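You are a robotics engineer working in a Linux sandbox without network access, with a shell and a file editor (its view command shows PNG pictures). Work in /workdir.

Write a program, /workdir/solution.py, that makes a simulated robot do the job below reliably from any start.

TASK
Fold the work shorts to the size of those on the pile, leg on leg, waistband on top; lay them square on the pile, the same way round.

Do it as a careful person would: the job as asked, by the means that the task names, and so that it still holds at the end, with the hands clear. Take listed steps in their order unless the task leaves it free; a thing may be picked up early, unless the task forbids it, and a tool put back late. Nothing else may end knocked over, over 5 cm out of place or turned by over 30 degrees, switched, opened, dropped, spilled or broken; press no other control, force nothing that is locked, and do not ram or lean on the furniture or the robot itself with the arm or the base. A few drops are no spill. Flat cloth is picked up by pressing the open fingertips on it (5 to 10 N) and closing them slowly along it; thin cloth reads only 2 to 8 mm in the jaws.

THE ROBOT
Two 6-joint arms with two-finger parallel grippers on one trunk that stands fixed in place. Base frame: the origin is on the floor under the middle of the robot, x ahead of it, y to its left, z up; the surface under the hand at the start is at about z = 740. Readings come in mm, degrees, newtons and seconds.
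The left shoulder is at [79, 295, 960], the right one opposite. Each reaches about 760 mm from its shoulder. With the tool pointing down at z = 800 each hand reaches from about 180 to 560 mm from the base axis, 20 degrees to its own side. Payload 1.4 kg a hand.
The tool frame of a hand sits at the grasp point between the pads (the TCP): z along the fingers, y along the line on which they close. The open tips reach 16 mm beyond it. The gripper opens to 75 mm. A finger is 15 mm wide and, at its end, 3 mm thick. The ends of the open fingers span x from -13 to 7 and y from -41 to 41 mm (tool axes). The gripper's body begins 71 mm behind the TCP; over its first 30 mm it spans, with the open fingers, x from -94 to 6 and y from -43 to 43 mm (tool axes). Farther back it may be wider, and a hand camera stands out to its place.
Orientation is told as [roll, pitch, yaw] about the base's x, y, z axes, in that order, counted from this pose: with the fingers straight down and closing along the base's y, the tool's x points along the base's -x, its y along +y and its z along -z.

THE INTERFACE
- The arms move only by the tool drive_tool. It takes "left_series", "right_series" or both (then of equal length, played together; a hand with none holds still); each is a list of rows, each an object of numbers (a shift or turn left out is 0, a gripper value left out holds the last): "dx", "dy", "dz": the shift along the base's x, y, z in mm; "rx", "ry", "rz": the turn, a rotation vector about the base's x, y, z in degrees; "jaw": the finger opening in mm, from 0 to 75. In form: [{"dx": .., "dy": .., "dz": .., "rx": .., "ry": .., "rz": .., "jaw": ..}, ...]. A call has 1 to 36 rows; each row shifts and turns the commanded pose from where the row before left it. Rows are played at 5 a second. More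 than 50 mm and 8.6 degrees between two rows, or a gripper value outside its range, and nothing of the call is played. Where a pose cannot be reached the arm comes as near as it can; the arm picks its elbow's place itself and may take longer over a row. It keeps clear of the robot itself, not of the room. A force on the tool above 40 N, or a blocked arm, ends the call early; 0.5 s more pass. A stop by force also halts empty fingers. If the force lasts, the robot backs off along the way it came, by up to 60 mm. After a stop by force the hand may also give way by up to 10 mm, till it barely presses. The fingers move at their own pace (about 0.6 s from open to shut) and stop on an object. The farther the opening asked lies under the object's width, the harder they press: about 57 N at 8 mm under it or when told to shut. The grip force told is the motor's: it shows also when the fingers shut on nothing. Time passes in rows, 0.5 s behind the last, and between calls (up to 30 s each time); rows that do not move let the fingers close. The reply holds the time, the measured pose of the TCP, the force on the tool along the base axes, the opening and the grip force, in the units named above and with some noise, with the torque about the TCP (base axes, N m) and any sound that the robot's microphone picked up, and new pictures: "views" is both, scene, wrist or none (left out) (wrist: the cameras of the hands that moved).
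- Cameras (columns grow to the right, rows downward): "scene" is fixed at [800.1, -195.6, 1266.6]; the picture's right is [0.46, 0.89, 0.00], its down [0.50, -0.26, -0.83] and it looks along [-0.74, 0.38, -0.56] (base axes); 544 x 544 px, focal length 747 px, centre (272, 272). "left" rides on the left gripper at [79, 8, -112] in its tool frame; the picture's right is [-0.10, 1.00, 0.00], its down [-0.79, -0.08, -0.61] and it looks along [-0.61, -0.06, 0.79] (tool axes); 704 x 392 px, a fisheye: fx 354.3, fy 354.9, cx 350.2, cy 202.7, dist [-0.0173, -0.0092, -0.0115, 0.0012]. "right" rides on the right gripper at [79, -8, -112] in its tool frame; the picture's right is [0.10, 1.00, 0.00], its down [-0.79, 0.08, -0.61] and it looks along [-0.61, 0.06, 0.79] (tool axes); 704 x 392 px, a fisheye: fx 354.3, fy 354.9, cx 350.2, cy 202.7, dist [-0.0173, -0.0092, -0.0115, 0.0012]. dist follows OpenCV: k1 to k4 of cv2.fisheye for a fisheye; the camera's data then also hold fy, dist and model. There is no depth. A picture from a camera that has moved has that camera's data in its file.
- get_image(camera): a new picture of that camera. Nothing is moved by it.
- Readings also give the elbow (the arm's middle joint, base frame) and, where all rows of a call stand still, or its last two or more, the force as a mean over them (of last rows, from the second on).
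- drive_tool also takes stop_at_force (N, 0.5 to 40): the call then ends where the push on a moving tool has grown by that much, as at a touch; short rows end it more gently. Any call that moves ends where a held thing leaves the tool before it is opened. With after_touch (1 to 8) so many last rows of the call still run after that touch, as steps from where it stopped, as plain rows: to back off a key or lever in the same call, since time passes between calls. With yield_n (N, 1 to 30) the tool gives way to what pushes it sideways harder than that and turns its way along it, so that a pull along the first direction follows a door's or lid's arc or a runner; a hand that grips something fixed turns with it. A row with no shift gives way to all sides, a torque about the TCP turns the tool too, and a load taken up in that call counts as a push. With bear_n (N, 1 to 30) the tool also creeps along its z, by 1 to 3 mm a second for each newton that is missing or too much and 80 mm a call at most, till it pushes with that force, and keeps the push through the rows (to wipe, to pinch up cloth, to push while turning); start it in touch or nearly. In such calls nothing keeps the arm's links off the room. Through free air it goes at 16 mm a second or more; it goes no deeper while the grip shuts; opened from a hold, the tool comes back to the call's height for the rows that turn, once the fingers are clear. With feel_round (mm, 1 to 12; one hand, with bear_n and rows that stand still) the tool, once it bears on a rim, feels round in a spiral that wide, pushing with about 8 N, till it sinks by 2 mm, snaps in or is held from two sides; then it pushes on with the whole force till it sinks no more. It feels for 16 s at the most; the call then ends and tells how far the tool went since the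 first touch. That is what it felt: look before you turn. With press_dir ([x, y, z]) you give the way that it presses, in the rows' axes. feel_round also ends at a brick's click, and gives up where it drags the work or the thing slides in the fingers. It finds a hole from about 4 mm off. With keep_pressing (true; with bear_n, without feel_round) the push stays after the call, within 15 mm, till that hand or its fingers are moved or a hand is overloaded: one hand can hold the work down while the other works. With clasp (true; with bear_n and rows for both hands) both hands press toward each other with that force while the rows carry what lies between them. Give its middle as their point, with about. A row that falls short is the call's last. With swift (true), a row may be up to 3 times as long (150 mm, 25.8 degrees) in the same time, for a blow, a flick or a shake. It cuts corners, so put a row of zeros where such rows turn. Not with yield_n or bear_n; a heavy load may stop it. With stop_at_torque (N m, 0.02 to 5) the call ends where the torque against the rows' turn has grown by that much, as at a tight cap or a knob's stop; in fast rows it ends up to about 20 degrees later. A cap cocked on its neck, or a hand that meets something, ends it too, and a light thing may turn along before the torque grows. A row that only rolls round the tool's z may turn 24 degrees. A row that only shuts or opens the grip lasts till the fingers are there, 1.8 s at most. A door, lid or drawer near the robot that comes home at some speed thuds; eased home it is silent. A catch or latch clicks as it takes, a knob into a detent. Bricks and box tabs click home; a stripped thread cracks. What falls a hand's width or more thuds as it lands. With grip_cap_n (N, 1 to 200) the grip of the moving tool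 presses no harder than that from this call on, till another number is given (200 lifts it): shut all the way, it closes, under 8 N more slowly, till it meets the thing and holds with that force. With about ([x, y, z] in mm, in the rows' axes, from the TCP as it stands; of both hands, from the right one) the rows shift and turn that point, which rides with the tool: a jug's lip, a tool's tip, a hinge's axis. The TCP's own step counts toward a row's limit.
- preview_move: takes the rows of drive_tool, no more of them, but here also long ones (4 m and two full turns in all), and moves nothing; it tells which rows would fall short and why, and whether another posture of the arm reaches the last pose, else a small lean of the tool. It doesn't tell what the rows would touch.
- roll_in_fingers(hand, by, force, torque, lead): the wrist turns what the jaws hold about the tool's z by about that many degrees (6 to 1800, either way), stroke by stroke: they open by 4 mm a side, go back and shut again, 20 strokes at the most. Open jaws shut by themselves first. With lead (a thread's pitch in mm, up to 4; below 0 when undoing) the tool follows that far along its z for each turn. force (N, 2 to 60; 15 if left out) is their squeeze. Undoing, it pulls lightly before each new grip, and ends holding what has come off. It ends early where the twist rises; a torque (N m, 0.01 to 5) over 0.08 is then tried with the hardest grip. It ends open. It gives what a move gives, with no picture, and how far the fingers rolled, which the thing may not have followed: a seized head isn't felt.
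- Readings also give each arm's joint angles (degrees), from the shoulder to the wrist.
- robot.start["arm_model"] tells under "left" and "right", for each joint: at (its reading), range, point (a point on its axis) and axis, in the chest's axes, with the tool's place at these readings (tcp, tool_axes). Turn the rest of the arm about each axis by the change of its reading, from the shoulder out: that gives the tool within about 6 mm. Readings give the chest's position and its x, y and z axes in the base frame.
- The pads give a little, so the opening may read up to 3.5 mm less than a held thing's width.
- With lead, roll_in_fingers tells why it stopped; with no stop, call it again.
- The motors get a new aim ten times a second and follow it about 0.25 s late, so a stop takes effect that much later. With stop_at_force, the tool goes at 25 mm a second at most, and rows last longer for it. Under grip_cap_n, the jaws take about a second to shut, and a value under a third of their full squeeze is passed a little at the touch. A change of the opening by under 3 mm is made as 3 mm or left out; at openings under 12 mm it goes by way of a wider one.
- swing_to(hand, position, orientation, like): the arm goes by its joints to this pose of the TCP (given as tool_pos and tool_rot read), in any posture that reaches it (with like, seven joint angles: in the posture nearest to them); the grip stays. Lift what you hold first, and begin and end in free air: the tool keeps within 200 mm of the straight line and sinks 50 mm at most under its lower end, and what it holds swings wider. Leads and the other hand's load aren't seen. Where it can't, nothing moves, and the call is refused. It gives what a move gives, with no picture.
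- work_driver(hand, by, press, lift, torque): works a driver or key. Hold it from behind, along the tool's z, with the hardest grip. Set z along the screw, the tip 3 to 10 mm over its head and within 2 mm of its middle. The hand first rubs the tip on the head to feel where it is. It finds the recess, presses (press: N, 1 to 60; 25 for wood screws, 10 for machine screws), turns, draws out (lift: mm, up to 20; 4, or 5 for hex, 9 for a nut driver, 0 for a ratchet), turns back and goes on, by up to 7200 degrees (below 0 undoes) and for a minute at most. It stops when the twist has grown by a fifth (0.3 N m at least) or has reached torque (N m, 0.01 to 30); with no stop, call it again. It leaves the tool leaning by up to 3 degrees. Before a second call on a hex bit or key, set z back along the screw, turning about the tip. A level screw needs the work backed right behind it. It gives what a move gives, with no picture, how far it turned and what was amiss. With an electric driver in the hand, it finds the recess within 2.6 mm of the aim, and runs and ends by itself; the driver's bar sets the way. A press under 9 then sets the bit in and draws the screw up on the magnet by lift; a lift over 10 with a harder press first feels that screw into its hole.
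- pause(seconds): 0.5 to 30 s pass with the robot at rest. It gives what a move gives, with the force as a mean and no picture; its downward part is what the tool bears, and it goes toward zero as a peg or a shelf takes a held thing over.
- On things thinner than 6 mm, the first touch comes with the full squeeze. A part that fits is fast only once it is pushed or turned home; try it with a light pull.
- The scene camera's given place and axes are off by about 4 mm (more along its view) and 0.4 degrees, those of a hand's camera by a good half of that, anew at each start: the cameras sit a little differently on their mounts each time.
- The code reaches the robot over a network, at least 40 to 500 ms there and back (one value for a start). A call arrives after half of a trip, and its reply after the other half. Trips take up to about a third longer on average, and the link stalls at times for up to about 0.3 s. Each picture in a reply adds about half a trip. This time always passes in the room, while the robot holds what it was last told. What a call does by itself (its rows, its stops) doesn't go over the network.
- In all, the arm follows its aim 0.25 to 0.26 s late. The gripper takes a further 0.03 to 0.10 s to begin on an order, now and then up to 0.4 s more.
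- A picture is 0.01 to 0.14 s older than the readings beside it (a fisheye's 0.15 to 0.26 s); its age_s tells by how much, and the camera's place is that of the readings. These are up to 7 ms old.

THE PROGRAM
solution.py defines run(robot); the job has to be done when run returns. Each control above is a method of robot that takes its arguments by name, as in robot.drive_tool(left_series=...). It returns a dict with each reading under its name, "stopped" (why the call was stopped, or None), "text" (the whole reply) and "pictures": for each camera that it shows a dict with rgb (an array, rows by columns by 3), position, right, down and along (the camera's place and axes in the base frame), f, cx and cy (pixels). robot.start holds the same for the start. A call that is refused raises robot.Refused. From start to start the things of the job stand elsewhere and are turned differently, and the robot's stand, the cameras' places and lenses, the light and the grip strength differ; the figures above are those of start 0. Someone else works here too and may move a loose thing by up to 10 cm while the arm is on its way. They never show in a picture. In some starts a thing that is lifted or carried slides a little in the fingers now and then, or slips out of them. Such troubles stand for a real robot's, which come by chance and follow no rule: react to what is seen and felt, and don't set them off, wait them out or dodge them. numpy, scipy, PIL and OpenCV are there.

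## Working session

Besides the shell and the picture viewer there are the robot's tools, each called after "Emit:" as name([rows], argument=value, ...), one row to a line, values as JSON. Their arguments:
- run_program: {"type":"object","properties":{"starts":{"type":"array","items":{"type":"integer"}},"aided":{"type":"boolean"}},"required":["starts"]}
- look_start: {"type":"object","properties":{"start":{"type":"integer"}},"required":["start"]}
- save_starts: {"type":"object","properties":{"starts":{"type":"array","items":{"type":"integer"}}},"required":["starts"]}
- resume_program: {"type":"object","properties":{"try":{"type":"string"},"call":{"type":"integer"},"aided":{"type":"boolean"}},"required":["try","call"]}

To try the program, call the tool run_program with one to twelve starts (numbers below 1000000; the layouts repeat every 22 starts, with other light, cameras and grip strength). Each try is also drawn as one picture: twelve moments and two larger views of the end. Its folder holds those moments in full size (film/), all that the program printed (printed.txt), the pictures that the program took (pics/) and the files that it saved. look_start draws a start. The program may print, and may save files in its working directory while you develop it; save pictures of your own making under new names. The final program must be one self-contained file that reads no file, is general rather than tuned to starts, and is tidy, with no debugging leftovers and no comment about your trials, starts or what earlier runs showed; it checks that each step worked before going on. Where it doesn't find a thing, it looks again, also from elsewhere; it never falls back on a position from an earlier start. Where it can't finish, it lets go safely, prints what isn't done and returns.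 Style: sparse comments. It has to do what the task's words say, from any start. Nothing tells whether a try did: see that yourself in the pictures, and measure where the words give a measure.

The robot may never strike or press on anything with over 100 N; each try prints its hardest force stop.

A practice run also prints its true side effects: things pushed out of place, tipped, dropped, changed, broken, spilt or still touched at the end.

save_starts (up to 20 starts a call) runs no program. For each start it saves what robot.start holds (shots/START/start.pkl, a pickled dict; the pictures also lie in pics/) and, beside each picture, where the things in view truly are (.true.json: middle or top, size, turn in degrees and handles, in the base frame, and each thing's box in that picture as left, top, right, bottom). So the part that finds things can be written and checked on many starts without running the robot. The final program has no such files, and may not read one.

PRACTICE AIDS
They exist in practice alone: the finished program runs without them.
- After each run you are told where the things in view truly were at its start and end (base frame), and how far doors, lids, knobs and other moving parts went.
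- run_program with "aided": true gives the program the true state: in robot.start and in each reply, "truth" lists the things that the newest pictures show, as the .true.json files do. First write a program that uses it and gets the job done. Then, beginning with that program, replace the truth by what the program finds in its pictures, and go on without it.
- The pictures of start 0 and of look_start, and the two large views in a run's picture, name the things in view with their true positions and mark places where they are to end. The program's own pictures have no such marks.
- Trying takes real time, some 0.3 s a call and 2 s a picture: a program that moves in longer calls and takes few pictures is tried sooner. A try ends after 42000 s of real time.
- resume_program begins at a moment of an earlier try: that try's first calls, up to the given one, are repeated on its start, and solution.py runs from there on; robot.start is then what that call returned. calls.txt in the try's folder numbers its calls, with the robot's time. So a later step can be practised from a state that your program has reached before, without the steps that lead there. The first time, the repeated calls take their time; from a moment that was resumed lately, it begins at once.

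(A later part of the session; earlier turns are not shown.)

```bash
cd /workdir && cat src/e_job.py
```

```text
class Landing:
    """How the shorts, hanging by their cross fold, come to lie on the pile.

    They are laid along a line that the left arm can follow, swung square about the left hand,
    and drawn home by the right hand alone where the pile lies beyond the left one.
    """

    RUN, AXIS, TRAIL = 280.0, 47.0, 220.0
    SPOT = np.array([35.0, -38.0])

    def __init__(self, arms, pile, span):
        self.frame, self.yaw, self.top = pile.frame, pile.frame.yaw, pile.height + 11 - TABLE
        choices = []
        for draw, aside in [(0, 0)] + [(draw, aside) for draw in range(60, 241, 30) for aside in range(0, draw // 2, 5)]:
            offset = spin(self.AXIS) @ [draw, aside]
            for slew in range(0, 60, 2):
                line = Frame(self.frame.world(self.SPOT + offset), self.yaw + slew)
                low, high, right = (np.linalg.norm(line.world(end) - arms[hand].base) for hand, end in
                                    (("left", [0, 0]), ("left", [self.RUN, 0]), ("right", [self.RUN, -span])))
                if low < 762 and high < 762 and right < 765:
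                    strain = max(slew - 30, 0) + 0.3 * max(low - 745, 0) + max(270 - line.origin[0], 0)
                    choices.append((slew + draw / 8 + aside + strain, draw, slew, tuple(offset)))
                    break
        if not choices:
            raise Trouble("the pile is out of reach")
        _, self.draw, self.slew, self.offset = min(choices)
        # The cloth trails the hands, so they swing a little past square.
        self.over = min(self.slew / 3.6, 8) * (0.6 if self.draw else 1)
        self.spot = self.frame.world(self.SPOT + (self.offset if self.draw else spin(self.slew) @ [self.over, 0]))

    def way_home(self, start, span):
        """The right hand's way, bent so that the bundle, which follows it like a cart, ends square."""
        start, home, trail = self.frame.local(start), self.SPOT - [11, span + 3], spin(self.AXIS) @ [self.TRAIL, 0]

        def way(bend):
            corner = start + (home - start) * [0.5 - bend, 0.5 + bend]
            return np.vstack([np.linspace(start, corner, 11)[1:], np.linspace(corner, home, 11)[1:]])

        def askew(bend):
            tail = home + trail + self.offset
            for point in way(bend):
                tail = point + (tail - point) * self.TRAIL / np.linalg.norm(tail - point)
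            return heading(tail - home) - self.AXIS

        self.bend = min(np.arange(0, 0.51, 0.05), key=lambda bend: abs(askew(bend)))
        self.left_over = askew(self.bend)
        centred = np.linspace([0, 0], [2.2 * self.left_over, -2 * self.left_over], 20)
        return self.frame.world(way(self.bend) + centred)[4::5]


class Job:
    SURVEY = [((520, 200, 935), -20, 20), ((300, 450, 960), -5, -8), ((310, 230, 960), -95, 0)]
    HEM_GRIP, WAIST_GRIP, HOVER = 62.0, 33.0, 45.0
    SKEW, SPLAY, OFF = 10.0, 0.0, -5.0

    def __init__(self, robot):
        self.body = Body(robot)
        self.arms, self.eyes = self.body.arms, Eyes(self.body)
        self.left_to_do = "the shorts are neither folded nor on the pile"

    def run(self):
        self.survey()
        self.persist(self.fold_lengthwise, self.find_open)
        self.find_halved()
        self.left_to_do = "the shorts lie leg on leg but are not folded across or on the pile"
        self.persist(self.fold_across, self.find_halved)
        self.inspect()

    def persist(self, step, find):
        for attempt in range(3):
            try:
                return step(attempt)
            except Again as reason:
                print(f"Once more: {reason}.")
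                find()
        step(3)

    # Looking

    def pictures(self):
        return [self.eyes.locate(shot) for shot in self.eyes.shots()]

    def look(self, *stations):
        shots = []
        for station in stations:
            poses = {hand: self.arms[hand].pose_like(*view, width=OPEN) for hand, view in station.items()}
            self.body.swing(poses, jaw=14, views="both", rest=1)
            shots += self.pictures()
        return shots

    def look_over(self, centre, attempt):
        x, y = np.clip(centre, [400, -120], [500, 150]) + np.multiply(attempt, [-15, 0])
        side, z = 200 + 35 * attempt, 975 + 20 * attempt
        return self.look({"left": ((x + 45, y + side, z), -28, 0), "right": ((x + 45, y - side, z), 28, 0)},
                         {"left": ((x - 110, y + side, z), -88, -8), "right": ((x - 110, y - side - 30, z), 88, -8)})

    def look_at_pile(self, attempt=0):
        x, y = max(self.pile_centre[0], 300) + 20 * attempt, self.pile_centre[1]
        places = [(x, max(y + side, self.arms["right"].wall + 200), 990 + 20 * attempt) for side in (120, -50)]
        shots = self.look(*({"right": (place, -90, -25)} for place in places))
        return [shot for shot in shots if shot.arm is self.arms["right"]]

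    def survey(self):
        shots = self.eyes.shots()
        for (x, y, z), yaw, lean in self.SURVEY:
            self.body.swing({"left": ((x, y, z), aim(yaw, lean)), "right": ((x, -y, z), aim(-yaw, lean))},
                            views="both" if y > 400 else "wrist", rest=1)
            shots += self.eyes.shots()
        self.eyes.calibrate(shots)
        self.arms["right"].wall = table_end(shots)
        pieces = patches(*cloth_map(shots))
        if len(pieces) < 2:
            shots = self.look_over((450, 120), 1) + self.look_over((450, -120), 2)
            pieces = patches(*cloth_map(shots))
        if len(pieces) < 2:
            raise Trouble("the shorts and their pile are not both to be seen")
        self.centre, self.pile_centre = (cells.mean(axis=0) for cells, _ in pieces[:2])
        self.shorts = None
        self.find_open(shots)

    def find_open(self, shots=()):
        for attempt in range(3):
            pieces = patches(*cloth_map(shots or self.look_over(self.centre, attempt)))
            shots = ()
            if not pieces:
                continue
            cells, self.rim = pieces[0]
            self.centre, self.lie = cells.mean(axis=0), Shorts(cells, self.rim)
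            if self.lie.even > 0.5:
                self.shorts = self.shorts or self.lie
                return
        raise Trouble("the shorts are not seen to lie open and flat")

    def find_halved(self):
        shorts = self.shorts
        seam = np.arange(shorts.crotch, shorts.length)
        outline = np.vstack([shorts.rim[shorts.rim[:, 1] < 0], np.c_[seam, 0 * seam]])
        for attempt in range(3):
            centre = self.half.world(outline.mean(axis=0))
            pieces = patches(*cloth_map(self.look_over(centre, attempt)))
            if not pieces:
                continue
            cells, self.rim = min(pieces, key=lambda piece: np.linalg.norm(piece[0].mean(axis=0) - centre))
            guess = Frame(self.half.origin + cells.mean(axis=0) - centre, self.half.yaw)
            self.half, self.share = fit_outline(outline, self.rim, guess)
            if self.share > 0.7:
                return
        raise Trouble("the legs do not lie on each other")

    def find_pile(self):
        for attempt in range(3):
            shots = self.look_at_pile(attempt)
            centres = [cells.mean(axis=0) for cells, _ in patches(*cloth_map(shots, TABLE + 20))]
            if not centres:
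                continue
            self.pile_centre = min(centres, key=lambda centre: np.linalg.norm(centre - self.pile_centre))
            self.pile = Pile(self.shorts, shots, self.pile_centre)
            if self.pile.share > 0.75 and self.pile.cover > 0.8:
                return
        raise Trouble("the pile's edges are not to be made out")

    # Gripping

    def grip_pose(self, hand, place, yaw, lean=0.0, width=OPEN):
        return self.arms[hand].pose_like(place, yaw, lean, width=width, costs=(4, 1, 0), rise=self.HOVER)

    def approach(self, poses, others=None):
        """Hovers over the grips and makes sure that the cloth still lies where it was seen."""
        high = {hand: self.arms[hand].pose_like(place + [0, 50 if hand == "left" else -50, 130], *angles_of(axes) * [1, 0.7, 1],
                                                width=OPEN) for hand, (place, axes) in poses.items()}
        self.body.swing({**high, **(others or {})}, jaw=OPEN)
        self.body.swing(raised(poses, self.HOVER), views="both", rest=1)
        blue, seen = cloth_map(self.pictures())
        away = cKDTree(self.rim).query(border(blue > 0, seen & (blue <= 0)))[0]
        self.away = away[away < 110]
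        if len(self.away) > 150 and np.percentile(self.away, 45) > 12:
            self.body.swing(high)
            raise Again("the shorts have been moved")

    def pinch(self, poses, width, force):
        """Presses the open fingertips on the cloth, closes them along it and lifts it a little."""
        body = self.body
        body.move(raised(poses, 18), step=15, jaw=width)
        body.settle(poses)
        body.move(poses, step=6, push=-2 * UP)
        body.press(poses, force)
        body.jaws(poses, np.r_[np.linspace(width, 14, 4)[1:], 0, 0])
        for hand in poses:
            self.arms[hand].touched(TABLE)
        grips = {hand: (self.arms[hand].pose()[0], axes) for hand, (_, axes) in poses.items()}
        body.move(raised(grips, 30), step=10, push=1.5 * UP)
        return grips

    def holds(self, hands, least):
        return all(least < self.arms[hand].width < 13 for hand in hands)

    def make_sure(self, grips, hands, least):
        """Spreads the cloth out again unless these hands have all of its layers."""
        if self.holds(hands, least):
            return
        for hand, pose in grips.items():
            self.body.move({hand: pose}, step=8, push=-2 * UP)
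            if self.holds([hand], 1):
                self.body.press([hand], 7)
            self.body.jaws([hand], [20, 40, 60])
            self.body.move(raised({hand: pose}, self.HOVER), step=15, push=0 * UP)
            self.body.swing({hand: self.arms[hand].pose_like(pose[0] + [0, 90 if hand == "left" else -90, 140], *angles_of(pose[1]))})
        raise Again("the fingers missed some of the cloth")

    def drop_ridge(self, grips):
        self.body.move(raised(grips, 14), step=15, push=0 * UP)
        self.body.jaws(grips, [20, 40])
        self.body.move(raised(grips, 70))

    # Leg on leg

    def bring_near(self, attempt):
        """Draws the shorts toward the left arm till it reaches their waistband."""
        frame = self.lie.frame
        waist = frame.world([self.shorts.length - self.WAIST_GRIP, 0]) - self.arms["left"].base
        if np.linalg.norm(waist) < 672:
            return False
        way = spin(90 + np.clip(0.4 * (frame.origin[0] - 190), -20, 40))[:, 0]
        far = min(range(0, 300, 5), key=lambda length: max(np.linalg.norm(waist + length * way), 640))
        along, across = way @ spin(frame.yaw)
        u = np.clip(0.45 * self.shorts.length + 250 * along / across, 50, self.shorts.length - 50)
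        poses = {"left": self.grip_pose("left", frame.at(u, self.lie.half_width(u) - 42, 2), frame.yaw, width=45)}
        self.approach(poses)
        grips = self.pinch(poses, 45, 8 + 2 * attempt)
        self.make_sure(grips, grips, 1)
        grips = {"left": self.arms["left"].pose_like(grips["left"][0] + np.r_[far * way, 0], *angles_of(poses["left"][1]), rise=70)}
        self.body.move(raised(grips, 25), step=15)
        self.drop_ridge(grips)
        self.centre = self.centre + far * way
        self.find_open()
        return True

    def left_aside(self):
        return {"left": self.arms["left"].pose_like((520, max(self.centre[1], 0) + 280, 920), -20, 30)}

    def close_legs(self, attempt):
        """A pinch at the crotch draws the legs together, so that one grip spans both inseams."""
        frame = self.lie.frame
        if self.lie.between_legs(self.HEM_GRIP)[1] < 32:
            return False
        poses = {"right": self.grip_pose("right", frame.at(self.shorts.crotch + 12, 0, 2), frame.yaw)}
        self.approach(poses, self.left_aside())
        self.drop_ridge(self.pinch(poses, OPEN, 8 + 2 * attempt))
        self.find_open()
        return True

    def grip_centre_seam(self, attempt):
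        frame, force = self.lie.frame, 8 + 2 * attempt
        middle = self.lie.between_legs(self.HEM_GRIP)[0]
        hem = {"right": self.grip_pose("right", frame.at(self.HEM_GRIP, middle, 2), frame.yaw)}
        waist = {"left": self.grip_pose("left", frame.at(self.shorts.length - self.WAIST_GRIP, self.OFF, 2), frame.yaw, 30)}
        self.approach(hem, self.left_aside())
        grips = self.pinch(hem, 72, force)
        self.make_sure(grips, hem, 2.6)

        # The right wrist leans away to let the left arm pass.
        place, (yaw, lean, _) = grips["right"][0] + 22 * UP, angles_of(hem["right"][1])
        passing = [self.arms["left"].joints_for(*raised(waist, rise)["left"]) for rise in (0, self.HOVER)]
        for roll in range(0, 41, 8):
            aside = self.arms["right"].pose_like(place, yaw, lean, roll)
            if min(self.body.gap({"left": q, "right": self.arms["right"].joints_for(*aside)}, 40) for q in passing) > 60:
                break
        self.body.move({"right": aside})
        self.body.swing(raised(waist, self.HOVER), views="wrist", rest=1)
        self.pictures()
        grips = {**self.pinch(waist, OPEN, force), **grips}
        self.make_sure(grips, waist, 4 if attempt < 2 else 1)
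        return grips, roll

    def fold_lengthwise(self, attempt):
        """Hangs the shorts by their centre seam and lays them down sideways, one leg on the other."""
        for prepare in (self.bring_near, self.close_legs):
            if prepare(attempt):
                prepare(attempt)
        grips, aside = self.grip_centre_seam(attempt)
        span = np.linalg.norm(grips["left"][0] - grips["right"][0]) - 3
        leans = {hand: angles_of(axes)[1] for hand, (_, axes) in grips.items()}
        hem = self.shorts.half_width(0) - 70
        waist = self.shorts.half_width(self.shorts.length) - 32

        def held(x, y, yaw, hem_rise, waist_rise, rolls=(0, 0)):
            line = Frame([x, y], yaw)
            far = line.at(np.sqrt(span ** 2 - (hem_rise - waist_rise) ** 2), 0, waist_rise)
            return self.body.pair_like((far, yaw - 9, min(leans["left"], 44), rolls[0]),
                                       (line.at(0, 0, hem_rise), yaw, leans["right"], rolls[1]), costs=(1, 1.5, 0.7))

        def laid(share, hem_rise, waist_rise, roll=0):
            return held(*first + share * (last - first), hem_rise, waist_rise, (roll, roll))

        first, last = np.array([340.0, -270.0, 33.0]), np.array([245.0, 110.0, 26.0])
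        x, y, _ = grips["right"][0]
        self.body.move(held(x + 10, y - 30, self.lie.frame.yaw + 6, 130, 110, (0, aside)),
                       held(x + 40, y - 90, 15, hem + 45, waist + 60, (0, aside)), laid(0, hem + 45, waist + 55), rest=2)
        hanging = self.holds(HANDS, 1)
        self.body.move(laid(0, hem + 22, waist + 30), laid(0.2, hem - 8, waist + 5), step=20)
        self.body.move(laid(0.42, hem - 38, waist - 15), laid(0.62, hem - 82, waist - 38), step=20)
        self.body.move(laid(0.78, hem - 145, waist - 78, -10), laid(0.91, 52, 44, -20), laid(1, 20, 20, -25), step=20, push=0 * UP)
        self.body.jaws(HANDS, [25, 50])
        self.body.move(laid(1.07, 28, 28, -20), laid(1.1, 100, 100, -10), step=20)
        self.half = Frame(Frame(last[:2], last[2]).world([-self.HEM_GRIP, 60]), last[2] - 5)
        if not hanging:
            print("The shorts slipped from a hand while they hung.")

    # Across, and onto the pile

    def fold_across(self, attempt):
        """Hangs the halved shorts by their cross fold and lays them on the pile, legs first."""
        self.find_pile()
        half, body = self.half, self.body
        legs = self.shorts.length - self.pile.length + 12
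        inset = 30 + 5 * attempt
        poses = {"left": self.grip_pose("left", half.at(legs, -inset, 4), half.yaw - 90, 46),
                 "right": self.grip_pose("right", half.at(legs - self.SKEW, inset + 5 - self.shorts.half_width(legs), 4), half.yaw - 90)}
        plan = self.plan = Landing(self.arms, self.pile, np.linalg.norm(poses["left"][0] - poses["right"][0]))
        self.approach(poses)
        grips = self.pinch(poses, OPEN, 9 + 2 * attempt)
        self.make_sure(grips, HANDS, 4)
        span = np.linalg.norm(grips["left"][0] - grips["right"][0]) - 1
        waist, legs = self.shorts.length - legs - 30, legs - 42

        def held(place, yaw, rise, roll=35):
            line = Frame(place, yaw)
            return body.pair_like((line.at(0, 0, rise), yaw - 90, 46, roll), (line.at(0, -span, rise), yaw - 90, self.SPLAY, roll),
                                  width=35, costs=(1.5, 1.5, 0.3))

        def laid(run, rise):
            return held(plan.spot + spin(plan.yaw + plan.slew) @ [run, 0], plan.yaw + plan.slew, plan.top + rise)

        place = grips["left"][0][:2]
        body.move(held(place, half.yaw, 150, 5), held(place + [20, -20], half.yaw, waist + 60, 20), step=20, views="both", rest=1)
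        body.move(laid(plan.RUN, waist + 28), rest=2, views="both")
        self.left_to_do = "the folded shorts do not lie square on the pile"
        body.move(laid(plan.RUN, waist - 12), laid(250, waist - 42), laid(210, legs - 2), laid(165, legs - 24),
                  laid(120, legs - 52), step=20)
        body.move(laid(70, 80), laid(30, 45), laid(0, 27), step=20, push=0.4 * UP)
        stages = [held(plan.spot, plan.yaw + angle, plan.top + 27) for angle in np.linspace(plan.slew, -plan.over, 5)[1:]]
        body.move(*stages, step=12)
        ends = stages[-1]
        if not plan.draw:
            ends = held(plan.spot, plan.yaw, plan.top + 27)
            body.move(ends, step=12)
        self.release("left", ends, [-12, 45, 18], [0, 90, 110])
        for point in plan.way_home(ends["right"][0], span) if plan.draw else []:
            pull = np.r_[point, TABLE + plan.top + 27] - ends["right"][0]
            ends = {"right": self.arms["right"].pose_like(ends["right"][0] + pull, plan.yaw - 90, self.SPLAY, 35,
                                                          width=35, costs=(1, 1, 0.5))}
            body.move(ends, step=12, push=pull / np.linalg.norm(pull) + 0.4 * UP)
        self.release("right", ends, [-35, 0, 22], [-35, 20, 110])

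    def release(self, hand, poses, *shifts):
        """Opens a hand and draws it off the fold by shifts along the pile's axes."""
        place, axes = poses[hand]
        self.body.jaws([hand], [20, 35])
        places = place + np.array(shifts) @ turn([0, 0, self.pile.frame.yaw]).T
        self.body.move(*({hand: self.arms[hand].pose_like(spot, *angles_of(axes), width=35, costs=(1, 1, 0.5))} for spot in places),
                       step=20, push=0 * UP)

    def inspect(self):
        self.body.swing({"left": self.arms["left"].pose_like((400, 150, 960), -30, 10)})
        shots = self.look_at_pile()
        self.body.swing({"right": self.arms["right"].pose_like((330, -200, 990), 0, 0)})
        beyond = self.pile.beyond(self.pile.sights(shots, self.pile_centre)[0])
        self.shots, self.out = shots, np.percentile(beyond, [50, 90, 97, 99])


def run(robot):
    job = Job(robot)
    try:
        job.run()
    except (Trouble, robot.Refused) as trouble:
        print(f"Not done: {job.left_to_do} ({trouble}).")
```

```bash
cd /workdir && cat src/dev.py exp.py mk.sh rep.sh dry.py off.py ends.py sheet.py
```

```text
import time, pickle, os, re, builtins
np.set_printoptions(precision=1,suppress=True,linewidth=200)
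def print(*a,**k):
    with open('out.txt','a') as f: builtins.print(*a,file=f)
def which(): return int(re.search(r'start(\d+)',os.getcwd())[1])
DEV=dict(n=0,t0=time.time(),log=[],truth=None,pile=None,call=0)
def dev_keep(r,body=None):
    if r.get('pictures'):
        pickle.dump(dict(body.reply if body else {},**r),open(f"rep{DEV['call']:03d}.pkl",'wb'))
    for t in r.get('truth') or []:
        if t.get('name')=='work shorts': DEV['truth']=t; print('   T',np.int32(t['own_corners']).tolist(),'neck',np.int32(t['neck']),'top',t['top_z'],'open',t['lies_open'])
        elif t['centre'][2]>756: DEV['pile']=t
_drive=Body.drive; _init=Body.__init__
def dev_init(s,robot):
    _init(s,robot); dev_keep(robot.start)
def dev_drive(s,series,**o):
    st={h:(s.arms[h].goal.copy(),s.arms[h].command.copy(),s.arms[h].push.copy()) for h in HANDS}
    ok=_drive(s,series,**o); r=s.reply; DEV['call']+=1
    print(f"#{DEV['call']} t {r['t']} real {time.time()-DEV['t0']:.0f} rows {len(next(iter(series.values())))} gap {s.gap({h:a.q for h,a in s.arms.items()},max(a.width for a in s.arms.values())):.0f}",(r['stopped'] or '')[:150])
    for h in series:
        a=s.arms[h]; p,R=a.pose(); g,G,_=a.true_chain(st[h][0])
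        print(f"    {h[0]} {p} err{p-g}{turn_vector(R@G.T)} F{r[h+'_contact_force']} w{r[h+'_width']} g{r[h+'_finger_force']}")
    for l in r['text'].split('\n'):
        if 'reach' in l or 'sound' in l or 'heard' in l: print('    !!',l[:220])
    DEV['log'].append(dict({k:v for k,v in r.items() if k!='pictures'},st=st,series=series,o=o)); pickle.dump(DEV['log'],open('log.pkl','wb'))
    dev_keep(r)
    return ok
Body.drive=dev_drive; Body.__init__=dev_init
def final_look(j,poses):
    S=[]
    for g in poses:
        j.body.swing({h:j.arms[h].pose_like(*v,width=75) for h,v in g.items()},jaw={h:14 for h in g},views='both',rest=1); S+=j.look()
    return S
def mosaic(shots,name,height=TABLE+6):
    G=np.dstack(np.meshgrid(np.arange(850,100,-1.),np.arange(500,-850,-1.),indexing='ij'))
    acc=np.zeros(G.shape[:2]+(3,)); tot=np.zeros(G.shape[:2])
    for s in shots:
        clear=cv2.morphologyEx((s.cloth|s.wood).astype(np.uint8),cv2.MORPH_CLOSE,np.ones((11,11)))
        clear=cv2.erode(cv2.morphologyEx(clear,cv2.MORPH_OPEN,np.ones((9,9))),np.ones((5,5)))
        rise=s.place[2]-height; far=((G-s.place[:2])**2).sum(2)+rise**2
        w=s.from_above(clear,G,height)*(rise**2/far)**14
        acc+=w[...,None]*s.from_above(s.rgb,G,height); tot+=w
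    im=(acc/np.maximum(tot,1e-300)[...,None]).astype(np.uint8)[...,::-1].copy()
    for x in range(200,850,100):
        for y in range(-800,500,100): cv2.circle(im,(500-y,850-x),2,(0,255,255) if y else (0,0,255),-1)
    cv2.imwrite(name,im)
def resumed(robot,d,call):
    d='/workdir/runs/'+d; now=robot.start
    def load(n): return pickle.load(open(f'{d}/rep{n:03d}.pkl','rb'))
    class R:
        start=load(0)
        def __getattr__(s,n): return getattr(robot,n)
    j=Job(R()); shots=[]
    for n in range(4):
        r=load(n)
        for a in j.arms.values(): a.read(r)
        shots+=j.eyes.shots(r)
    j.eyes.calibrate(shots); j.first=shots
    L=pickle.load(open(d+'/log.pkl','rb'))[call-1]
    for h,a in j.arms.items():
        a.read(now); a.goal,a.command,a.push=L['st'][h]
    j.body.reply=now; dev_keep({'truth':L.get('truth')}); DEV['call']=call
    return j
def rel():
    T=DEV['pile']; psi=T['yaw']+90; Q=Frame(Frame(T['centre'][:2],psi).world([-139,158]),psi)
    print('REL',Q.local(np.array(DEV['truth']['own_corners']+[DEV['truth']['neck']])).round().astype(int).tolist(),DEV['truth']['top_z'],'C',Q.local(np.array(DEV['truth']['corners'])).round().astype(int).tolist(),T['centre'],T['yaw'])
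    return Q
VAR={k:dict(SPLAY=15) for k in (110,113,117,127,130,119)}
def after(name,f):
    g=getattr(Job,name)
    def h(s,*a,**k):
        print('>>',name); r=g(s,*a,**k); f(s,r); return r
    setattr(Job,name,h)
def tr(F):
    T=DEV['truth']
    return (F.local(np.array(T['own_corners']+[T['neck']])).round().astype(int).tolist(),T['top_z']) if T else ''
def d_look(s,r): DEV['S']=r
def d_open(s,r):
    L=s.lie; print('OPEN',L.frame.origin,round(L.frame.yaw,1),'len',round(L.length),'crotch',round(L.crotch,1),'even',round(L.even,2),'gap',np.array(L.between_legs(62)),'wall',s.arms['right'].wall,tr(L.frame))
    if DEV.get('S'): mosaic(DEV['S'],'open.png')
def d_half(s,r): print('HALF',s.half.origin,round(s.half.yaw,1),round(s.share,2),tr(s.half)); mosaic(DEV['S'],'half.png')
def d_pile(s,r):
    p=s.pile; print('PILE',p.centre,round(p.frame.yaw,1),'L',round(p.length),'h',round(p.height),round(p.share,2),round(p.cover,2),DEV['pile'] and (DEV['pile']['centre'],DEV['pile']['yaw']+90))
def d_end(s,r):
    mosaic(s.shots,'end.png',780); print('OUT',s.out,'draw',s.plan.draw,'slew',s.plan.slew,'over',round(s.plan.over,1))
    if DEV['pile']: rel()
after('look_over',d_look); after('find_open',d_open); after('find_halved',d_half); after('find_pile',d_pile); after('inspect',d_end)
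after('approach',lambda s,r:print('AWAY',len(s.away),len(s.away) and np.percentile(s.away,[25,45,65])))
after('pinch',lambda s,r:print('GRIP',{h:(p.round().tolist(),angles_of(R).round().tolist(),s.arms[h].width) for h,(p,R) in r.items()}))
after('release',lambda s,r:DEV['pile'] and rel())
_run=run
def run(robot):
    for k,v in VAR.get(which(),{}).items(): setattr(Job if hasattr(Job,k) else Landing,k,v)
    try: _run(robot)
    except Exception:
        import traceback; print(traceback.format_exc()); raise
cat src/[a-e]_*.py src/dev.py exp.py > solution.py; date
for d in runs/$1_*; do echo "== $d $(cat $d/printed.txt | tr '\n' ' ' | cut -c1-400)"; grep -hE "^($2)" $d/out.txt | cut -c1-200; grep -h REL $d/out.txt | tail -1 | sed 's/\] \[[0-9]*\.0.*//'; done
# kinematic dry run of src/[a-e]: no cloth, no pictures
import sys,pickle,os,glob,json,builtins,inspect
src=''.join(open(f).read() for f in sorted(glob.glob('src/[a-e]_*.py')))
V=int(os.environ.get('V',0)); N=float(os.environ.get('N',0)); FAIL=eval(os.environ.get('FAIL','[]'))
PILES={1:(470,-605,-95),10:(450,-550,-100),17:(450,-480,-80),20:(330,-550,-75),3:(446,-542,-95),4:(412,-527,-80),14:(426,-531,-88),0:(331,-448,-99),2:(338,-514,-86),5:(372,-531,-76),6:(320,-429,-90),7:(433,-532,-96),8:(372,-511,-86),9:(437,-601,-93),11:(457,-582,-79),12:(361,-455,-94),13:(429,-529,-85),15:(315,-536,-96),16:(318,-520,-86),18:(374,-576,-91),19:(350,-551,-106),21:(396,-558,-82)}
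for k0 in map(int,sys.argv[1:]):
    G={}; exec(src,G); np=G['np']; k=k0%22; np.set_printoptions(precision=0,suppress=True,linewidth=200); rng=np.random.default_rng(k0); Frame=G['Frame']
    st=pickle.load(open(f'shots/{k}/start.pkl','rb'))
    T=[t for f in glob.glob(f'shots/{k}/**/*.true.json',recursive=True) for t in (lambda j:j if isinstance(j,list) else j.get('things',j.get('truth')))(json.load(open(f))) if t['name']=='work shorts'][0]
    class R:
        start=st
        class Refused(Exception): pass
    W=dict(o=np.array([T['own_corners'][0][0],T['neck'][1]])+N*rng.normal(size=2)*[6,3],gap=50,n=0,hold=None); wall=T['neck'][1]-765; low=dict(gap=(999,),clear=(999,),wall=(999,),far=(999,),jump=(0,))
    B=G['Body']; play=B.play
    def fplay(s,paths,**o):
        who='/'.join(f'{f.function}:{f.lineno}' for f in inspect.stack()[2:4])
        n=len(next(iter(paths.values()))); w=max([a.width for a in s.arms.values()]+[o.get('jaw') or 0])
        gs=[s.gap({h:paths[h][i] if h in paths else a.goal for h,a in s.arms.items()},w) for i in range(n)]
        cl=min(s.arms[h].clearance(*s.arms[h].true_chain(q)[:2],s.arms[h].width) for h in paths for q in paths[h])
        bl=[s.arms[h].balls(q+s.arms[h].offsets,s.arms[h].width) for h in paths for q in paths[h]]
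        wl=min((c[:,1]-r).min() for c,r in bl)-wall; fw=945-max((c[:,0]+r).max() for c,r in bl)
        wr=min(s.arms[h].links(q+s.arms[h].offsets)[2][3,1] for h in paths for q in paths[h])-wall
        for key,v in dict(gap=min(gs),clear=cl,wall=min(wl,wr-75),far=fw).items(): low[key]=min(low[key],(round(v),who))
        if V: print('  play',n,who,'gap',round(min(gs)),round(gs[-1]),'clear',round(cl),'wall',round(wl),round(wr),*[f'{h[0]} {s.arms[h].true_chain(p[-1])[0]}{G["angles_of"](s.arms[h].true_chain(p[-1])[1])}' for h,p in paths.items()])
        return play(s,paths,**o)
    def drive(s,series,**o):
        for h,rows in series.items():
            a=s.arms[h]; a.q=a.goal.copy()
            for r in rows: a.width=r.get('jaw',a.width)
            if rows[-1].get('jaw')==0:
                W['n']+=1; a.width=2 if W['n'] in FAIL else 6
                if h=='right': W['gap']=10
        return True
    B.play=fplay; B.drive=drive
    J=G['Job']; job=J(R)
    class Sh:
        rim=np.array([[0,-317.],[480,-197],[480,-1],[0,-35]])
        def __init__(s,*a):
            s.frame=Frame(job.centre-[220,0],N*rng.normal()); s.length=479; s.crotch=185; s.even=1
        def half_width(s,u): return np.interp(u,[0,100,180,200,300,400,450,480],[317,311,295,285,267,223,199,197])
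        def between_legs(s,u): return 0,W['gap']
    class Pi:
        share=cover=1; length=275; height=761; width=316
        def __init__(s,*a): s.centre=np.array(PILES[k][:2])+[0,6]+N*rng.normal(size=2)*[6,3]; y=PILES[k][2]+90-1.4; s.frame=Frame(Frame(s.centre,y).world([-137.5,158]),y)
        def beyond(s,p): return np.zeros(300)
        def sights(s,*a): return np.zeros((300,3)),np.ones((300,3))
        def rim(s,*a): return np.zeros((300,2))
    G['Shorts']=Sh; G['Pile']=Pi; G['cloth_map']=lambda *a:(np.zeros(G['GRID'].shape[:2]),np.zeros(G['GRID'].shape[:2],bool)); G['table_end']=lambda s:wall+N*rng.normal()*5+5
    def calib(s,*a):
        for arm in s.body.arms.values(): arm.offsets=N*rng.normal(size=6)*[.7,1.2,1.5,2.5,1.2,1.2]
    G['Eyes'].shots=lambda s,*a:[]; G['Eyes'].calibrate=calib
    def patches(*a):
        c=job.half.world([325,-2]) if hasattr(job,'half') else getattr(job,'centre',W['o']+[220,0])
        return [(c[None],np.zeros((2,2))),(np.array([PILES[k][:2]],float),np.zeros((2,2)))]
    G['patches']=patches; G['fit_outline']=lambda o,r,f:(Frame([165,145]+N*rng.normal(size=2)*7,21+N*rng.normal()*1.5),1)
    try: job.run()
    except G['Trouble'] as e: print('TROUBLE',e)
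    p=getattr(job,'plan',None)
    print('START',k0,W['o'],PILES[k],p and f'draw {p.draw} {np.array(p.offset)} slew {p.slew} over {p.over:.1f} {p.spot} bend {getattr(p,"bend",0):.2f} rest {getattr(p,"left_over",0):.1f}',*[f'{a} {b}' for a,b in low.items() if b[0]<dict(gap=48,clear=4,wall=35,far=30,jump=-1)[a]],flush=True)
import pickle,glob,sys,time,os
exec(''.join(open(f).read() for f in sorted(glob.glob('src/[a-d]_*.py'))))
np.set_printoptions(precision=1,suppress=True,linewidth=200)
class Fake: pass
def load(d,n): return pickle.load(open(f'{d}/rep{n:03d}.pkl','rb'))
def setup(d,ns):
    r=Fake(); r.start=load(d,0); b=Body(r); e=Eyes(b); shots=[]
    for n in ns: shots+=get(e,d,n)
    e.calibrate(shots); return b,e,shots
def get(e,d,n):
    r=load(d,n)
    for a in e.body.arms.values(): a.read(r)
    return e.shots(r)
def px(P): return np.int32(np.round(np.stack([(GRID[0,-1,1]-np.array(P)[...,1])/CELL,(GRID[-1,0,0]-np.array(P)[...,0])/CELL],-1)))
def cal(d):
    r=Fake(); r.start=load(d,0); b=Body(r); e=Eyes(b)
    b.arms,e.anchors,e.rest,S=pickle.load(open('tmp/cal_'+d[5:]+'.pkl','rb')); return b,e,S
def reps(d): return sorted(int(f[-7:-4]) for f in glob.glob(d+'/rep*.pkl'))
def pile_truth(d,n):
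    T=[t for t in load(d,n)['truth'] if t['name'].startswith('folded') and t['centre'][2]>756][0]
    psi=T['yaw']+90; return Frame(Frame(T['centre'][:2],psi).world([-139,158.5]),psi)
import sys,glob,cv2,numpy as np,os
# ends.py RUN name:y0:y1,... [starts]   one row per name
n=int(sys.argv[1]); W=int(os.environ.get('W',1800))
ds=[f'runs/{n:03d}_start{s}' for s in sys.argv[3:]] or sorted(glob.glob(f'runs/{n:03d}_*'))
rows=[]
for k in range(0,len(ds),6):
 for spec in sys.argv[2].split(','):
  name,y0,y1=spec.split(':'); ims=[]
  for d in ds[k:k+6]:
    im=cv2.imread(f'{d}/{name}.png') if os.path.exists(f'{d}/{name}.png') else np.zeros((750,1350,3),np.uint8)
    im=im[(70 if int(y0)>0 else 170):730,500-int(y0):500-int(y1)]; sc=min(W/min(len(ds),6)/im.shape[1],1); im=cv2.resize(im,None,fx=sc,fy=sc,interpolation=cv2.INTER_AREA)
    im=np.clip(im*1.3,0,255).astype(np.uint8); cv2.putText(im,d.split('start')[-1]+' '+name,(5,20),0,.6,(0,255,255),2); ims.append(im)
  rows.append(np.hstack(ims))
w=max(r.shape[1] for r in rows)
cv2.imwrite('tmp/a.png',np.vstack([np.pad(r,((0,0),(0,w-r.shape[1]),(0,0))) for r in rows]))
import sys,glob,cv2,numpy as np,os
ds=sys.argv[1].split(','); pats=sys.argv[2:] or ['0[1-9]*','00[1-9]*']
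Hh=int(os.environ.get('H',200)); W=int(os.environ.get('W',1850))
rows=[]
for d in ds:
    n,s=d.split(':'); d=sorted(glob.glob(f'runs/{int(n):03d}_*start{s}' if n else f'runs/*start{s}'))[-1]
    fs=sorted(set(f for p in pats for f in glob.glob(f'{d}/pics/{p}.png')))
    rows.append([])
    for f in fs:
        im=cv2.imread(f); im=cv2.resize(im,(im.shape[1]*Hh//im.shape[0],Hh),interpolation=cv2.INTER_AREA)
        if 'scene' not in f: im=im[::-1,::-1].copy()
        cv2.putText(im,s+' '+os.path.basename(f)[:-4],(5,15),0,.5,(0,255,255),1)
        if sum(i.shape[1] for i in rows[-1])+im.shape[1]>W: rows.append([])
        rows[-1].append(im)
rows=[np.hstack(r) for r in rows if r]; w=max(r.shape[1] for r in rows)
cv2.imwrite(os.environ.get('O','tmp/a.png'),np.vstack([np.pad(r,((0,0),(0,w-r.shape[1]),(0,0))) for r in rows]))
```

```bash
cd /workdir && ls runs/020_start120 runs/020_start120/pics; cat runs/020_start120/calls.txt | cut -c1-200; cat runs/020_start120/printed.txt; tail -n 30 runs/020_start120/out.txt | cut -c1-220
```

```text
runs/020_start120:
calls.txt
film
film.png
log.pkl
out.txt
pics
printed.txt
rep000.pkl
rep001.pkl
rep002.pkl
rep003.pkl
rep005.pkl
solution.py

runs/020_start120/pics:
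000_left.json
000_left.png
000_right.json
000_right.png
000_scene.json
000_scene.png
001_left.json
001_left.png
001_right.json
001_right.png
002_left.json
002_left.png
002_right.json
002_right.png
002_scene.json
002_scene.png
003_left.json
003_left.png
003_right.json
003_right.png
006_right.json
006_right.png
006_scene.json
006_scene.png
1 3.2 s drive_tool
2 7.4 s drive_tool
3 12.2 s drive_tool
4 17.4 s drive_tool
5 18.9 s drive_tool
   T [[190, 297, 747], [190, -337, 746], [670, -218, 747], [669, 175, 751]] neck [670 -20 742] top 758.0 open 1.0
#1 t 3.2 real 7 rows 7 gap 234 
    l [518.2 201.9 936.5] err[-1.8  1.9  1.5][0.1 0.1 0.9] F[-6.8, 1.2, -2.0] w74.9 g0.2
    r [ 518.8 -203.8  937.2] err[-1.3 -3.8  2.2][ 0.  -0.  -0.9] F[-5.2, -0.9, -2.1] w74.9 g0.1
   T [[190, 297, 747], [190, -337, 746], [670, -218, 747], [669, 175, 751]] neck [670 -20 742] top 758.0 open 1.0
#2 t 7.4 real 12 rows 11 gap 541 
    l [299.9 450.3 957. ] err[-0.1  0.4 -3. ][-0.3  0.7  0.2] F[5.3, 1.4, 0.2] w74.9 g0.1
    r [ 298.3 -451.4  957.1] err[-1.7 -1.4 -2.9][ 0.6  0.7 -0.2] F[4.2, -2.3, 0.3] w74.9 g0.0
   T [[190, 297, 747], [190, -337, 746], [670, -218, 747], [669, 175, 751]] neck [670 -20 742] top 758.0 open 1.0
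#3 t 12.2 real 17 rows 14 gap 262 
    l [310.4 230.  957.7] err[ 0.5  0.  -2.3][0.2 0.6 0.2] F[2.8, -1.0, 1.3] w74.9 g0.0
    r [ 310.  -230.   958.6] err[-0.  -0.1 -1.4][-0.3  0.5 -0.3] F[4.3, 0.5, 2.4] w74.9 g0.0
   T [[190, 297, 747], [190, -337, 746], [670, -218, 747], [669, 175, 751]] neck [670 -20 742] top 758.0 open 1.0
>> find_open
OPEN [191.6 -20.1] 0.2 len 478 crotch 182.4 even 1.0 gap [ 0.3 55.1] wall -778.0 ([[0, 317], [-3, -317], [478, -200], [478, 193], [478, -2]], 758.0)
>> approach
#4 t 17.4 real 29 rows 13 gap 211 
    r [383.9 -72.5 874. ] err[-2.2 -3.3  2. ][-0.  -0.   2.3] F[-5.5, -3.9, -1.4] w74.9 g0.0
    l [514.8 281.4 920.1] err[-5.2  1.5  0.1][ 0.9  0.6 -0.7] F[-5.6, -0.3, -1.5] w74.9 g0.1
   T [[190, 297, 747], [190, -337, 746], [670, -218, 747], [669, 175, 751]] neck [670 -20 742] top 758.0 open 1.0
#5 t 18.9 real 31 rows 4 gap 176 
    r [383.6 -20.3 788.5] err[-2.4 -1.   1.5][-0.1  0.2  0.1] F[-5.6, -3.7, -1.0] w74.9 g0.0
   T [[190, 297, 747], [190, -337, 746], [670, -218, 747], [669, 175, 751]] neck [670 -20 742] top 758.0 open 1.0
```

```bash
cd /workdir && tail -n 40 runs/020_start124/out.txt | cut -c1-220; grep -H GRIP runs/020_*/out.txt | grep "left.*right" | cut -c1-250
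```

```text
    l [375.  189.9 744.8] err[-2.  -2.2  0.9][-0.7 -0.3 -0.6] F[0.8, 1.3, 10.6] w8.4 g26.9
    r [439.2 -14.8 738.8] err[-4.7  0.7 -5.2][0.3 0.8 0.2] F[0.2, -1.8, 9.9] w8.7 g29.3
   T [[300, -140, 743], [320, -142, 744], [649, 132, 755], [640, 120, 744]] neck [575 293 742] top 779.0 open 0.44
#49 t 155.1 real 1170 rows 4 gap 98 
    l [375.  190.4 772.7] err[-0.2  0.5 -2.3][-0.4 -0.2 -0.4] F[-0.9, -0.2, -3.1] w7.8 g23.7
    r [436.5 -11.9 764.2] err[-3.3  2.4 -5.7][0.6 0.6 0.1] F[2.8, 1.6, -2.5] w8.4 g28.1
   T [[299, -137, 744], [319, -139, 744], [644, 134, 756], [635, 123, 744]] neck [570 296 742] top 800.0 open 0.44
GRIP {'left': ([375.0, 190.0, 745.0], [-69.0, 46.0, -0.0], 7.8), 'right': ([440.0, -14.0, 740.0], [-69.0, -0.0, 0.0], 8.4)}
#50 t 159.4 real 1240 rows 16 gap 98 
    l [ 396.6  169.9 1030.3] err[ 1.4  0.  -1.1][-0.4  0.1 -0.1] F[1.0, 1.2, -4.2] w7.6 g23.0
    r [ 470.4  -27.9 1026.4] err[ 0.5  1.9 -5. ][-0.1  0.4  0.2] F[-1.6, 0.6, -3.7] w8.1 g26.8
   T [[465, -92, 846], [450, -104, 869], [467, 61, 792], [441, 41, 797]] neck [411 220 817] top 1058.0 open 0.07
#51 t 165.0 real 1337 rows 21 gap 131 
    l [ 573.2 -258.3 1038.9] err[1.4 0.1 8.3][-0.8 -0.4 -0.1] F[-6.1, 9.7, -2.0] w7.6 g22.4
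    r [ 675.2 -438.4 1038.3] err[-4.6  3.8  7.7][0.6 0.2 0.7] F[-9.5, 6.1, -3.4] w7.6 g24.6
   T [[724, -486, 862], [715, -494, 877], [683, -351, 816], [655, -378, 816]] neck [ 630 -213  837] top 1056.0 open 0.09
#52 t 169.8 real 1412 rows 14 gap 96 
    l [ 439.1 -340.3  917.7] err[ 5.2 -0.9 25.4][-2.1 -1.6  0.4] F[-4.3, 10.9, -0.1] w7.6 g21.9
    r [ 543.3 -518.5  904.2] err[ 1.4  4.7 11.7][ 1.3 -1.3  0.4] F[-7.6, 7.4, -2.6] w7.8 g23.9
   T [[594, -550, 741], [567, -570, 748], [638, -372, 749], [630, -383, 742]] neck [ 515 -240  741] top 933.0 open 0.18
#53 t 174.7 real 1504 rows 19 gap 126 
    l [ 343.9 -397.4  807. ] err[13.5  2.8  8.9][-0.2 -0.4  1.7] F[-3.1, 10.5, 3.4] w7.6 g21.2
    r [ 444.9 -575.7  803.9] err[6.4 8.3 5.7][ 1.9 -2.3  0.3] F[-4.9, 5.4, -0.3] w7.8 g24.2
   T [[592, -552, 741], [568, -572, 741], [607, -384, 765], [594, -400, 747]] neck [ 494 -253  742] top 835.0 open 0.27
#54 t 178.3 real 1587 rows 20 gap 81 
    l [ 335.  -400.1  811. ] err[ 4.5  0.  12.8][-7.6  5.8  6.7] F[-0.5, 4.3, 2.4] w7.6 g21.2
    r [ 408.9 -587.1  791.3] err[106.5  24.4  -6.9][ 0.2 17.  29.7] F[6.4, -3.8, -1.7] w7.8 g24.9
    !! left hand out of reach, approached as far as the arm can: row 11 (row 11: the arm would meet the robot's body; short by 3.0 mm and 5.0 degrees)
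   T [[575, -570, 742], [565, -590, 746], [597, -407, 775], [587, -420, 757]] neck [ 495 -268  742] top 824.0 open 0.28
#55 t 179.4 real 1612 rows 10 gap 81 
    l [ 335.6 -401.3  814.5] err[ 5.2 -1.1 16.4][-8.2  5.1  6.5] F[-0.5, 3.1, 2.2] w7.6 g21.3
    r [ 402.3 -596.3  797.1] err[99.9 15.2 -1.2][-0.7 18.7 27.8] F[-1.0, 3.5, -3.7] w7.8 g25.5
    !! left hand out of reach, approached as far as the arm can: row 1 (row 1: the arm would meet the robot's body; short by 13.0 mm and 7.0 degrees)
   T [[572, -582, 746], [560, -599, 747], [594, -421, 775], [585, -433, 759]] neck [ 500 -278  741] top 827.0 open 0.28
#56 t 180.5 real 1633 rows 9 gap 84 
    l [ 334.5 -402.4  816.1] err[ 4.1 -2.2 18. ][-8.5  5.   6.3] F[-1.0, 4.6, 1.7] w7.6 g21.8
    r [ 388.1 -605.5  804.6] err[85.7  6.   6.4][-1.8 16.2 23.3] F[3.4, -2.3, -1.8] w7.8 g24.5
    !! left hand out of reach, approached as far as the arm can: row 1 (row 1: the arm would meet the robot's body; short by 21.0 mm and 6.0 degrees)
   T [[558, -603, 747], [543, -620, 748], [591, -445, 778], [582, -455, 764]] neck [ 510 -296  741] top 834.0 open 0.29
Not done: the folded shorts do not lie square on the pile (the arms fall short of a planned move).
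runs/020_start110/out.txt:GRIP {'left': ([375.0, 191.0, 746.0], [-69.0, 46.0, 0.0], 8.1), 'right': ([434.0, -16.0, 741.0], [-69.0, -0.0, 0.0], 8.4)}
runs/020_start111/out.txt:GRIP {'left': ([379.0, 188.0, 745.0], [-70.0, 46.0, 0.0], 12.6), 'right': ([446.0, -20.0, 741.0], [-70.0, -0.0, 0.0], 14.0)}
runs/020_start111/out.txt:GRIP {'left': ([385.0, 189.0, 746.0], [-69.0, 46.0, 0.0], 8.7), 'right': ([447.0, -10.0, 740.0], [-69.0, -0.0, 0.0], 9.0)}
runs/020_start113/out.txt:GRIP {'left': ([375.0, 193.0, 745.0], [-69.0, 46.0, 0.0], 7.3), 'right': ([439.0, -15.0, 740.0], [-69.0, -0.0, 0.0], 7.0)}
runs/020_start115/out.txt:GRIP {'left': ([368.0, 189.0, 746.0], [-69.0, 46.0, 0.0], 13.2), 'right': ([439.0, -16.0, 740.0], [-69.0, -0.0, 0.0], 14.1)}
runs/020_start115/out.txt:GRIP {'left': ([379.0, 188.0, 745.0], [-68.0, 46.0, 0.0], 7.9), 'right': ([446.0, -8.0, 740.0], [-68.0, -0.0, 0.0], 9.9)}
runs/020_start116/out.txt:GRIP {'left': ([384.0, 197.0, 746.0], [-69.0, 46.0, 0.0], 7.7), 'right': ([443.0, -18.0, 740.0], [-69.0, -0.0, 0.0], 7.4)}
runs/020_start117/out.txt:GRIP {'left': ([373.0, 194.0, 745.0], [-69.0, 46.0, 0.0], 6.8), 'right': ([443.0, -14.0, 740.0], [-69.0, -0.0, 0.0], 6.8)}
runs/020_start119/out.txt:GRIP {'left': ([366.0, 188.0, 744.0], [-70.0, 46.0, 0.0], 6.6), 'right': ([430.0, -23.0, 740.0], [-70.0, -0.0, 0.0], 7.3)}
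runs/020_start124/out.txt:GRIP {'left': ([375.0, 190.0, 745.0], [-69.0, 46.0, -0.0], 7.8), 'right': ([440.0, -14.0, 740.0], [-69.0, -0.0, 0.0], 8.4)}
runs/020_start127/out.txt:GRIP {'left': ([374.0, 189.0, 744.0], [-68.0, 46.0, 0.0], 6.8), 'right': ([443.0, -13.0, 740.0], [-68.0, -0.0, 0.0], 7.3)}
runs/020_start129/out.txt:GRIP {'left': ([373.0, 190.0, 745.0], [-69.0, 46.0, 0.0], 8.3), 'right': ([438.0, -19.0, 741.0], [-69.0, -0.0, 0.0], 9.9)}
runs/020_start130/out.txt:GRIP {'left': ([374.0, 191.0, 745.0], [-71.0, 46.0, 0.0], 5.9), 'right': ([433.0, -20.0, 741.0], [-71.0, -0.0, 0.0], 6.7)}
```

```bash
cd /workdir && grep -B22 -m1 "GRIP {'left.*right" runs/020_start111/out.txt | cut -c1-200; grep -B14 -m1 "GRIP {'left.*right" runs/020_start115/out.txt | cut -c1-200; grep -h GRIP runs/020_start11[15]/out.txt
```

```text
    r [449.9 -16.  762.5] err[ 2.3 -0.3  0.6][ 0.  -0.4 -0.3] F[-1.9, -1.6, 1.5] w75.0 g0.1
   T [[270, -135, 742], [286, -145, 744], [681, 143, 763], [677, 142, 746]] neck [610 316 751] top 764.0 open 0.52
#60 t 168.0 real 1081 rows 4 gap 120 
    l [374.7 189.7 744.8] err[-5.5 -3.3  0.8][-0.7  1.2 -0.3] F[0.1, 0.6, 7.4] w74.9 g0.5
    r [446.1 -18.6 744.1] err[-1.5 -3.   0.1][-0.5  0.2 -0.3] F[1.3, -0.1, 2.8] w75.0 g0.1
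   T [[270, -135, 742], [286, -145, 744], [681, 143, 763], [677, 142, 746]] neck [610 316 751] top 764.0 open 0.52
#61 t 169.4 real 1108 rows 3 gap 121 
    l [374.9 190.8 743.4] err[-5.3 -2.2 -0.7][-0.8  1.3 -0.2] F[0.4, 0.0, 12.4] w74.8 g0.0
    r [445.5 -19.7 741.6] err[-2.  -4.1 -2.4][-0.7  0.3 -0.4] F[1.9, -0.5, 10.4] w75.0 g0.1
   T [[270, -135, 742], [286, -145, 745], [681, 143, 762], [677, 142, 746]] neck [610 316 751] top 764.0 open 0.52
#62 t 172.4 real 1184 rows 5 gap 115 stopped in row 3 (left hand): the held thing left the tool; the commanded pose is now the measured one
    l [379.3 187.6 746.1] err[-1.  -5.4  2. ][-1.9 -0.1 -0.7] F[-0.5, -0.5, 2.9] w13.2 g4.6
    r [447.2 -18.6 743. ] err[-0.4 -2.9 -0.9][-0.3  0.1 -0.5] F[1.1, -0.4, 2.9] w15.3 g7.3
   T [[292, -129, 743], [316, -137, 753], [657, 134, 765], [655, 134, 747]] neck [585 308 755] top 778.0 open 0.46
#63 t 174.7 real 1226 rows 4 gap 110 stopped in row 4 (right hand): the held thing left the tool; the commanded pose is now the measured one
    l [380.1 186.8 774.5] err[ 1.5 -0.9 -1. ][-0.3 -0.1  0.1] F[-0.2, 0.8, -1.3] w12.6 g2.0
    r [446.9 -19.4 764.3] err[ 1.1  0.2 -6.2][-0.2  0.1 -0.1] F[0.6, 0.5, -0.7] w14.0 g0.3
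   T [[291, -126, 744], [316, -135, 756], [656, 133, 767], [655, 134, 747]] neck [584 309 752] top 803.0 open 0.46
#64 t 175.7 real 1238 rows 1 gap 109 
    l [380.4 186.5 774.9] err[ 1.8 -1.1 -0.6][-0.2 -0.2 -0.1] F[3.8, 0.6, -2.8] w12.6 g1.8
    r [444.9 -19.8 765.2] err[-0.9 -0.2 -5.3][-0.2  0.6 -0.1] F[4.5, 3.2, -2.1] w14.0 g0.8
   T [[291, -126, 743], [316, -136, 752], [656, 133, 768], [655, 134, 747]] neck [584 309 753] top 803.0 open 0.45
GRIP {'left': ([379.0, 188.0, 745.0], [-70.0, 46.0, 0.0], 12.6), 'right': ([446.0, -20.0, 741.0], [-70.0, -0.0, 0.0], 14.0)}
    r [439.1 -15.9 739. ] err[-5.2 -1.  -5. ][-0.2  0.7  0.1] F[2.0, 1.6, 8.8] w75.0 g0.0
   T [[302, -138, 741], [292, -144, 749], [682, 145, 753], [668, 136, 743]] neck [606 308 742] top 766.0 open 0.49
#48 t 127.7 real 963 rows 5 gap 103 stopped in row 3 (left hand): the held thing left the tool; the commanded pose is now the measured one
    l [370.7 189.1 748.4] err[-4.6 -6.   4.4][-2.2  0.9  0.1] F[-0.3, 0.7, 3.4] w13.7 g7.3
    r [439.3 -16.  740.3] err[-4.9 -1.  -3.7][0.  0.7 0. ] F[0.2, -1.4, 3.7] w14.5 g8.4
   T [[302, -135, 742], [312, -140, 756], [656, 140, 755], [644, 128, 744]] neck [576 301 744] top 783.0 open 0.45
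#49 t 129.8 real 1004 rows 4 gap 99 stopped in row 4 (right hand): the held thing left the tool; the commanded pose is now the measured one
    l [370.4 189.3 774.9] err[ 2.4 -0.1 -1.2][ 0.  -0.6  0.1] F[1.0, 0.3, -0.7] w13.2 g4.7
    r [437.2 -16.7 764.5] err[-2.2 -0.7 -5.6][-0.   0.6  0.1] F[1.2, 0.4, -0.2] w14.1 g5.6
   T [[301, -135, 742], [311, -141, 748], [654, 139, 755], [642, 128, 744]] neck [575 300 742] top 807.0 open 0.45
#50 t 130.6 real 1019 rows 1 gap 100 
    l [371.  190.7 775.9] err[ 3.   1.4 -0.2][ 0.  -0.8  0.2] F[0.3, -0.7, -3.2] w13.2 g4.7
    r [437.8 -16.7 765.6] err[-1.6 -0.7 -4.5][-0.1  0.5  0.1] F[-0.6, -0.2, -2.3] w14.1 g5.9
   T [[301, -135, 742], [311, -141, 748], [654, 139, 755], [642, 128, 744]] neck [575 299 742] top 807.0 open 0.44
GRIP {'left': ([368.0, 189.0, 746.0], [-69.0, 46.0, 0.0], 13.2), 'right': ([439.0, -16.0, 740.0], [-69.0, -0.0, 0.0], 14.1)}
GRIP {'left': ([362.0, 191.0, 740.0], [0.0, -0.0, 0.0], 2.2)}
GRIP {'right': ([393.0, 38.0, 740.0], [0.0, -0.0, 0.0], 4.8)}
GRIP {'right': ([251.0, 38.0, 741.0], [-0.0, -6.0, 0.0], 3.6)}
GRIP {'left': ([633.0, 33.0, 744.0], [-0.0, 39.0, 0.0], 6.4)}
GRIP {'left': ([379.0, 188.0, 745.0], [-70.0, 46.0, 0.0], 12.6), 'right': ([446.0, -20.0, 741.0], [-70.0, -0.0, 0.0], 14.0)}
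GRIP {'left': ([385.0, 189.0, 746.0], [-69.0, 46.0, 0.0], 8.7), 'right': ([447.0, -10.0, 740.0], [-69.0, -0.0, 0.0], 9.0)}
GRIP {'right': ([381.0, -26.0, 739.0], [-0.0, -0.0, 0.0], 6.8)}
GRIP {'right': ([249.0, -27.0, 741.0], [0.0, -9.0, 0.0], 3.6)}
GRIP {'left': ([626.0, -35.0, 745.0], [0.0, 48.0, 0.0], 8.2)}
GRIP {'left': ([368.0, 189.0, 746.0], [-69.0, 46.0, 0.0], 13.2), 'right': ([439.0, -16.0, 740.0], [-69.0, -0.0, 0.0], 14.1)}
GRIP {'left': ([379.0, 188.0, 745.0], [-68.0, 46.0, 0.0], 7.9), 'right': ([446.0, -8.0, 740.0], [-68.0, -0.0, 0.0], 9.9)}
```

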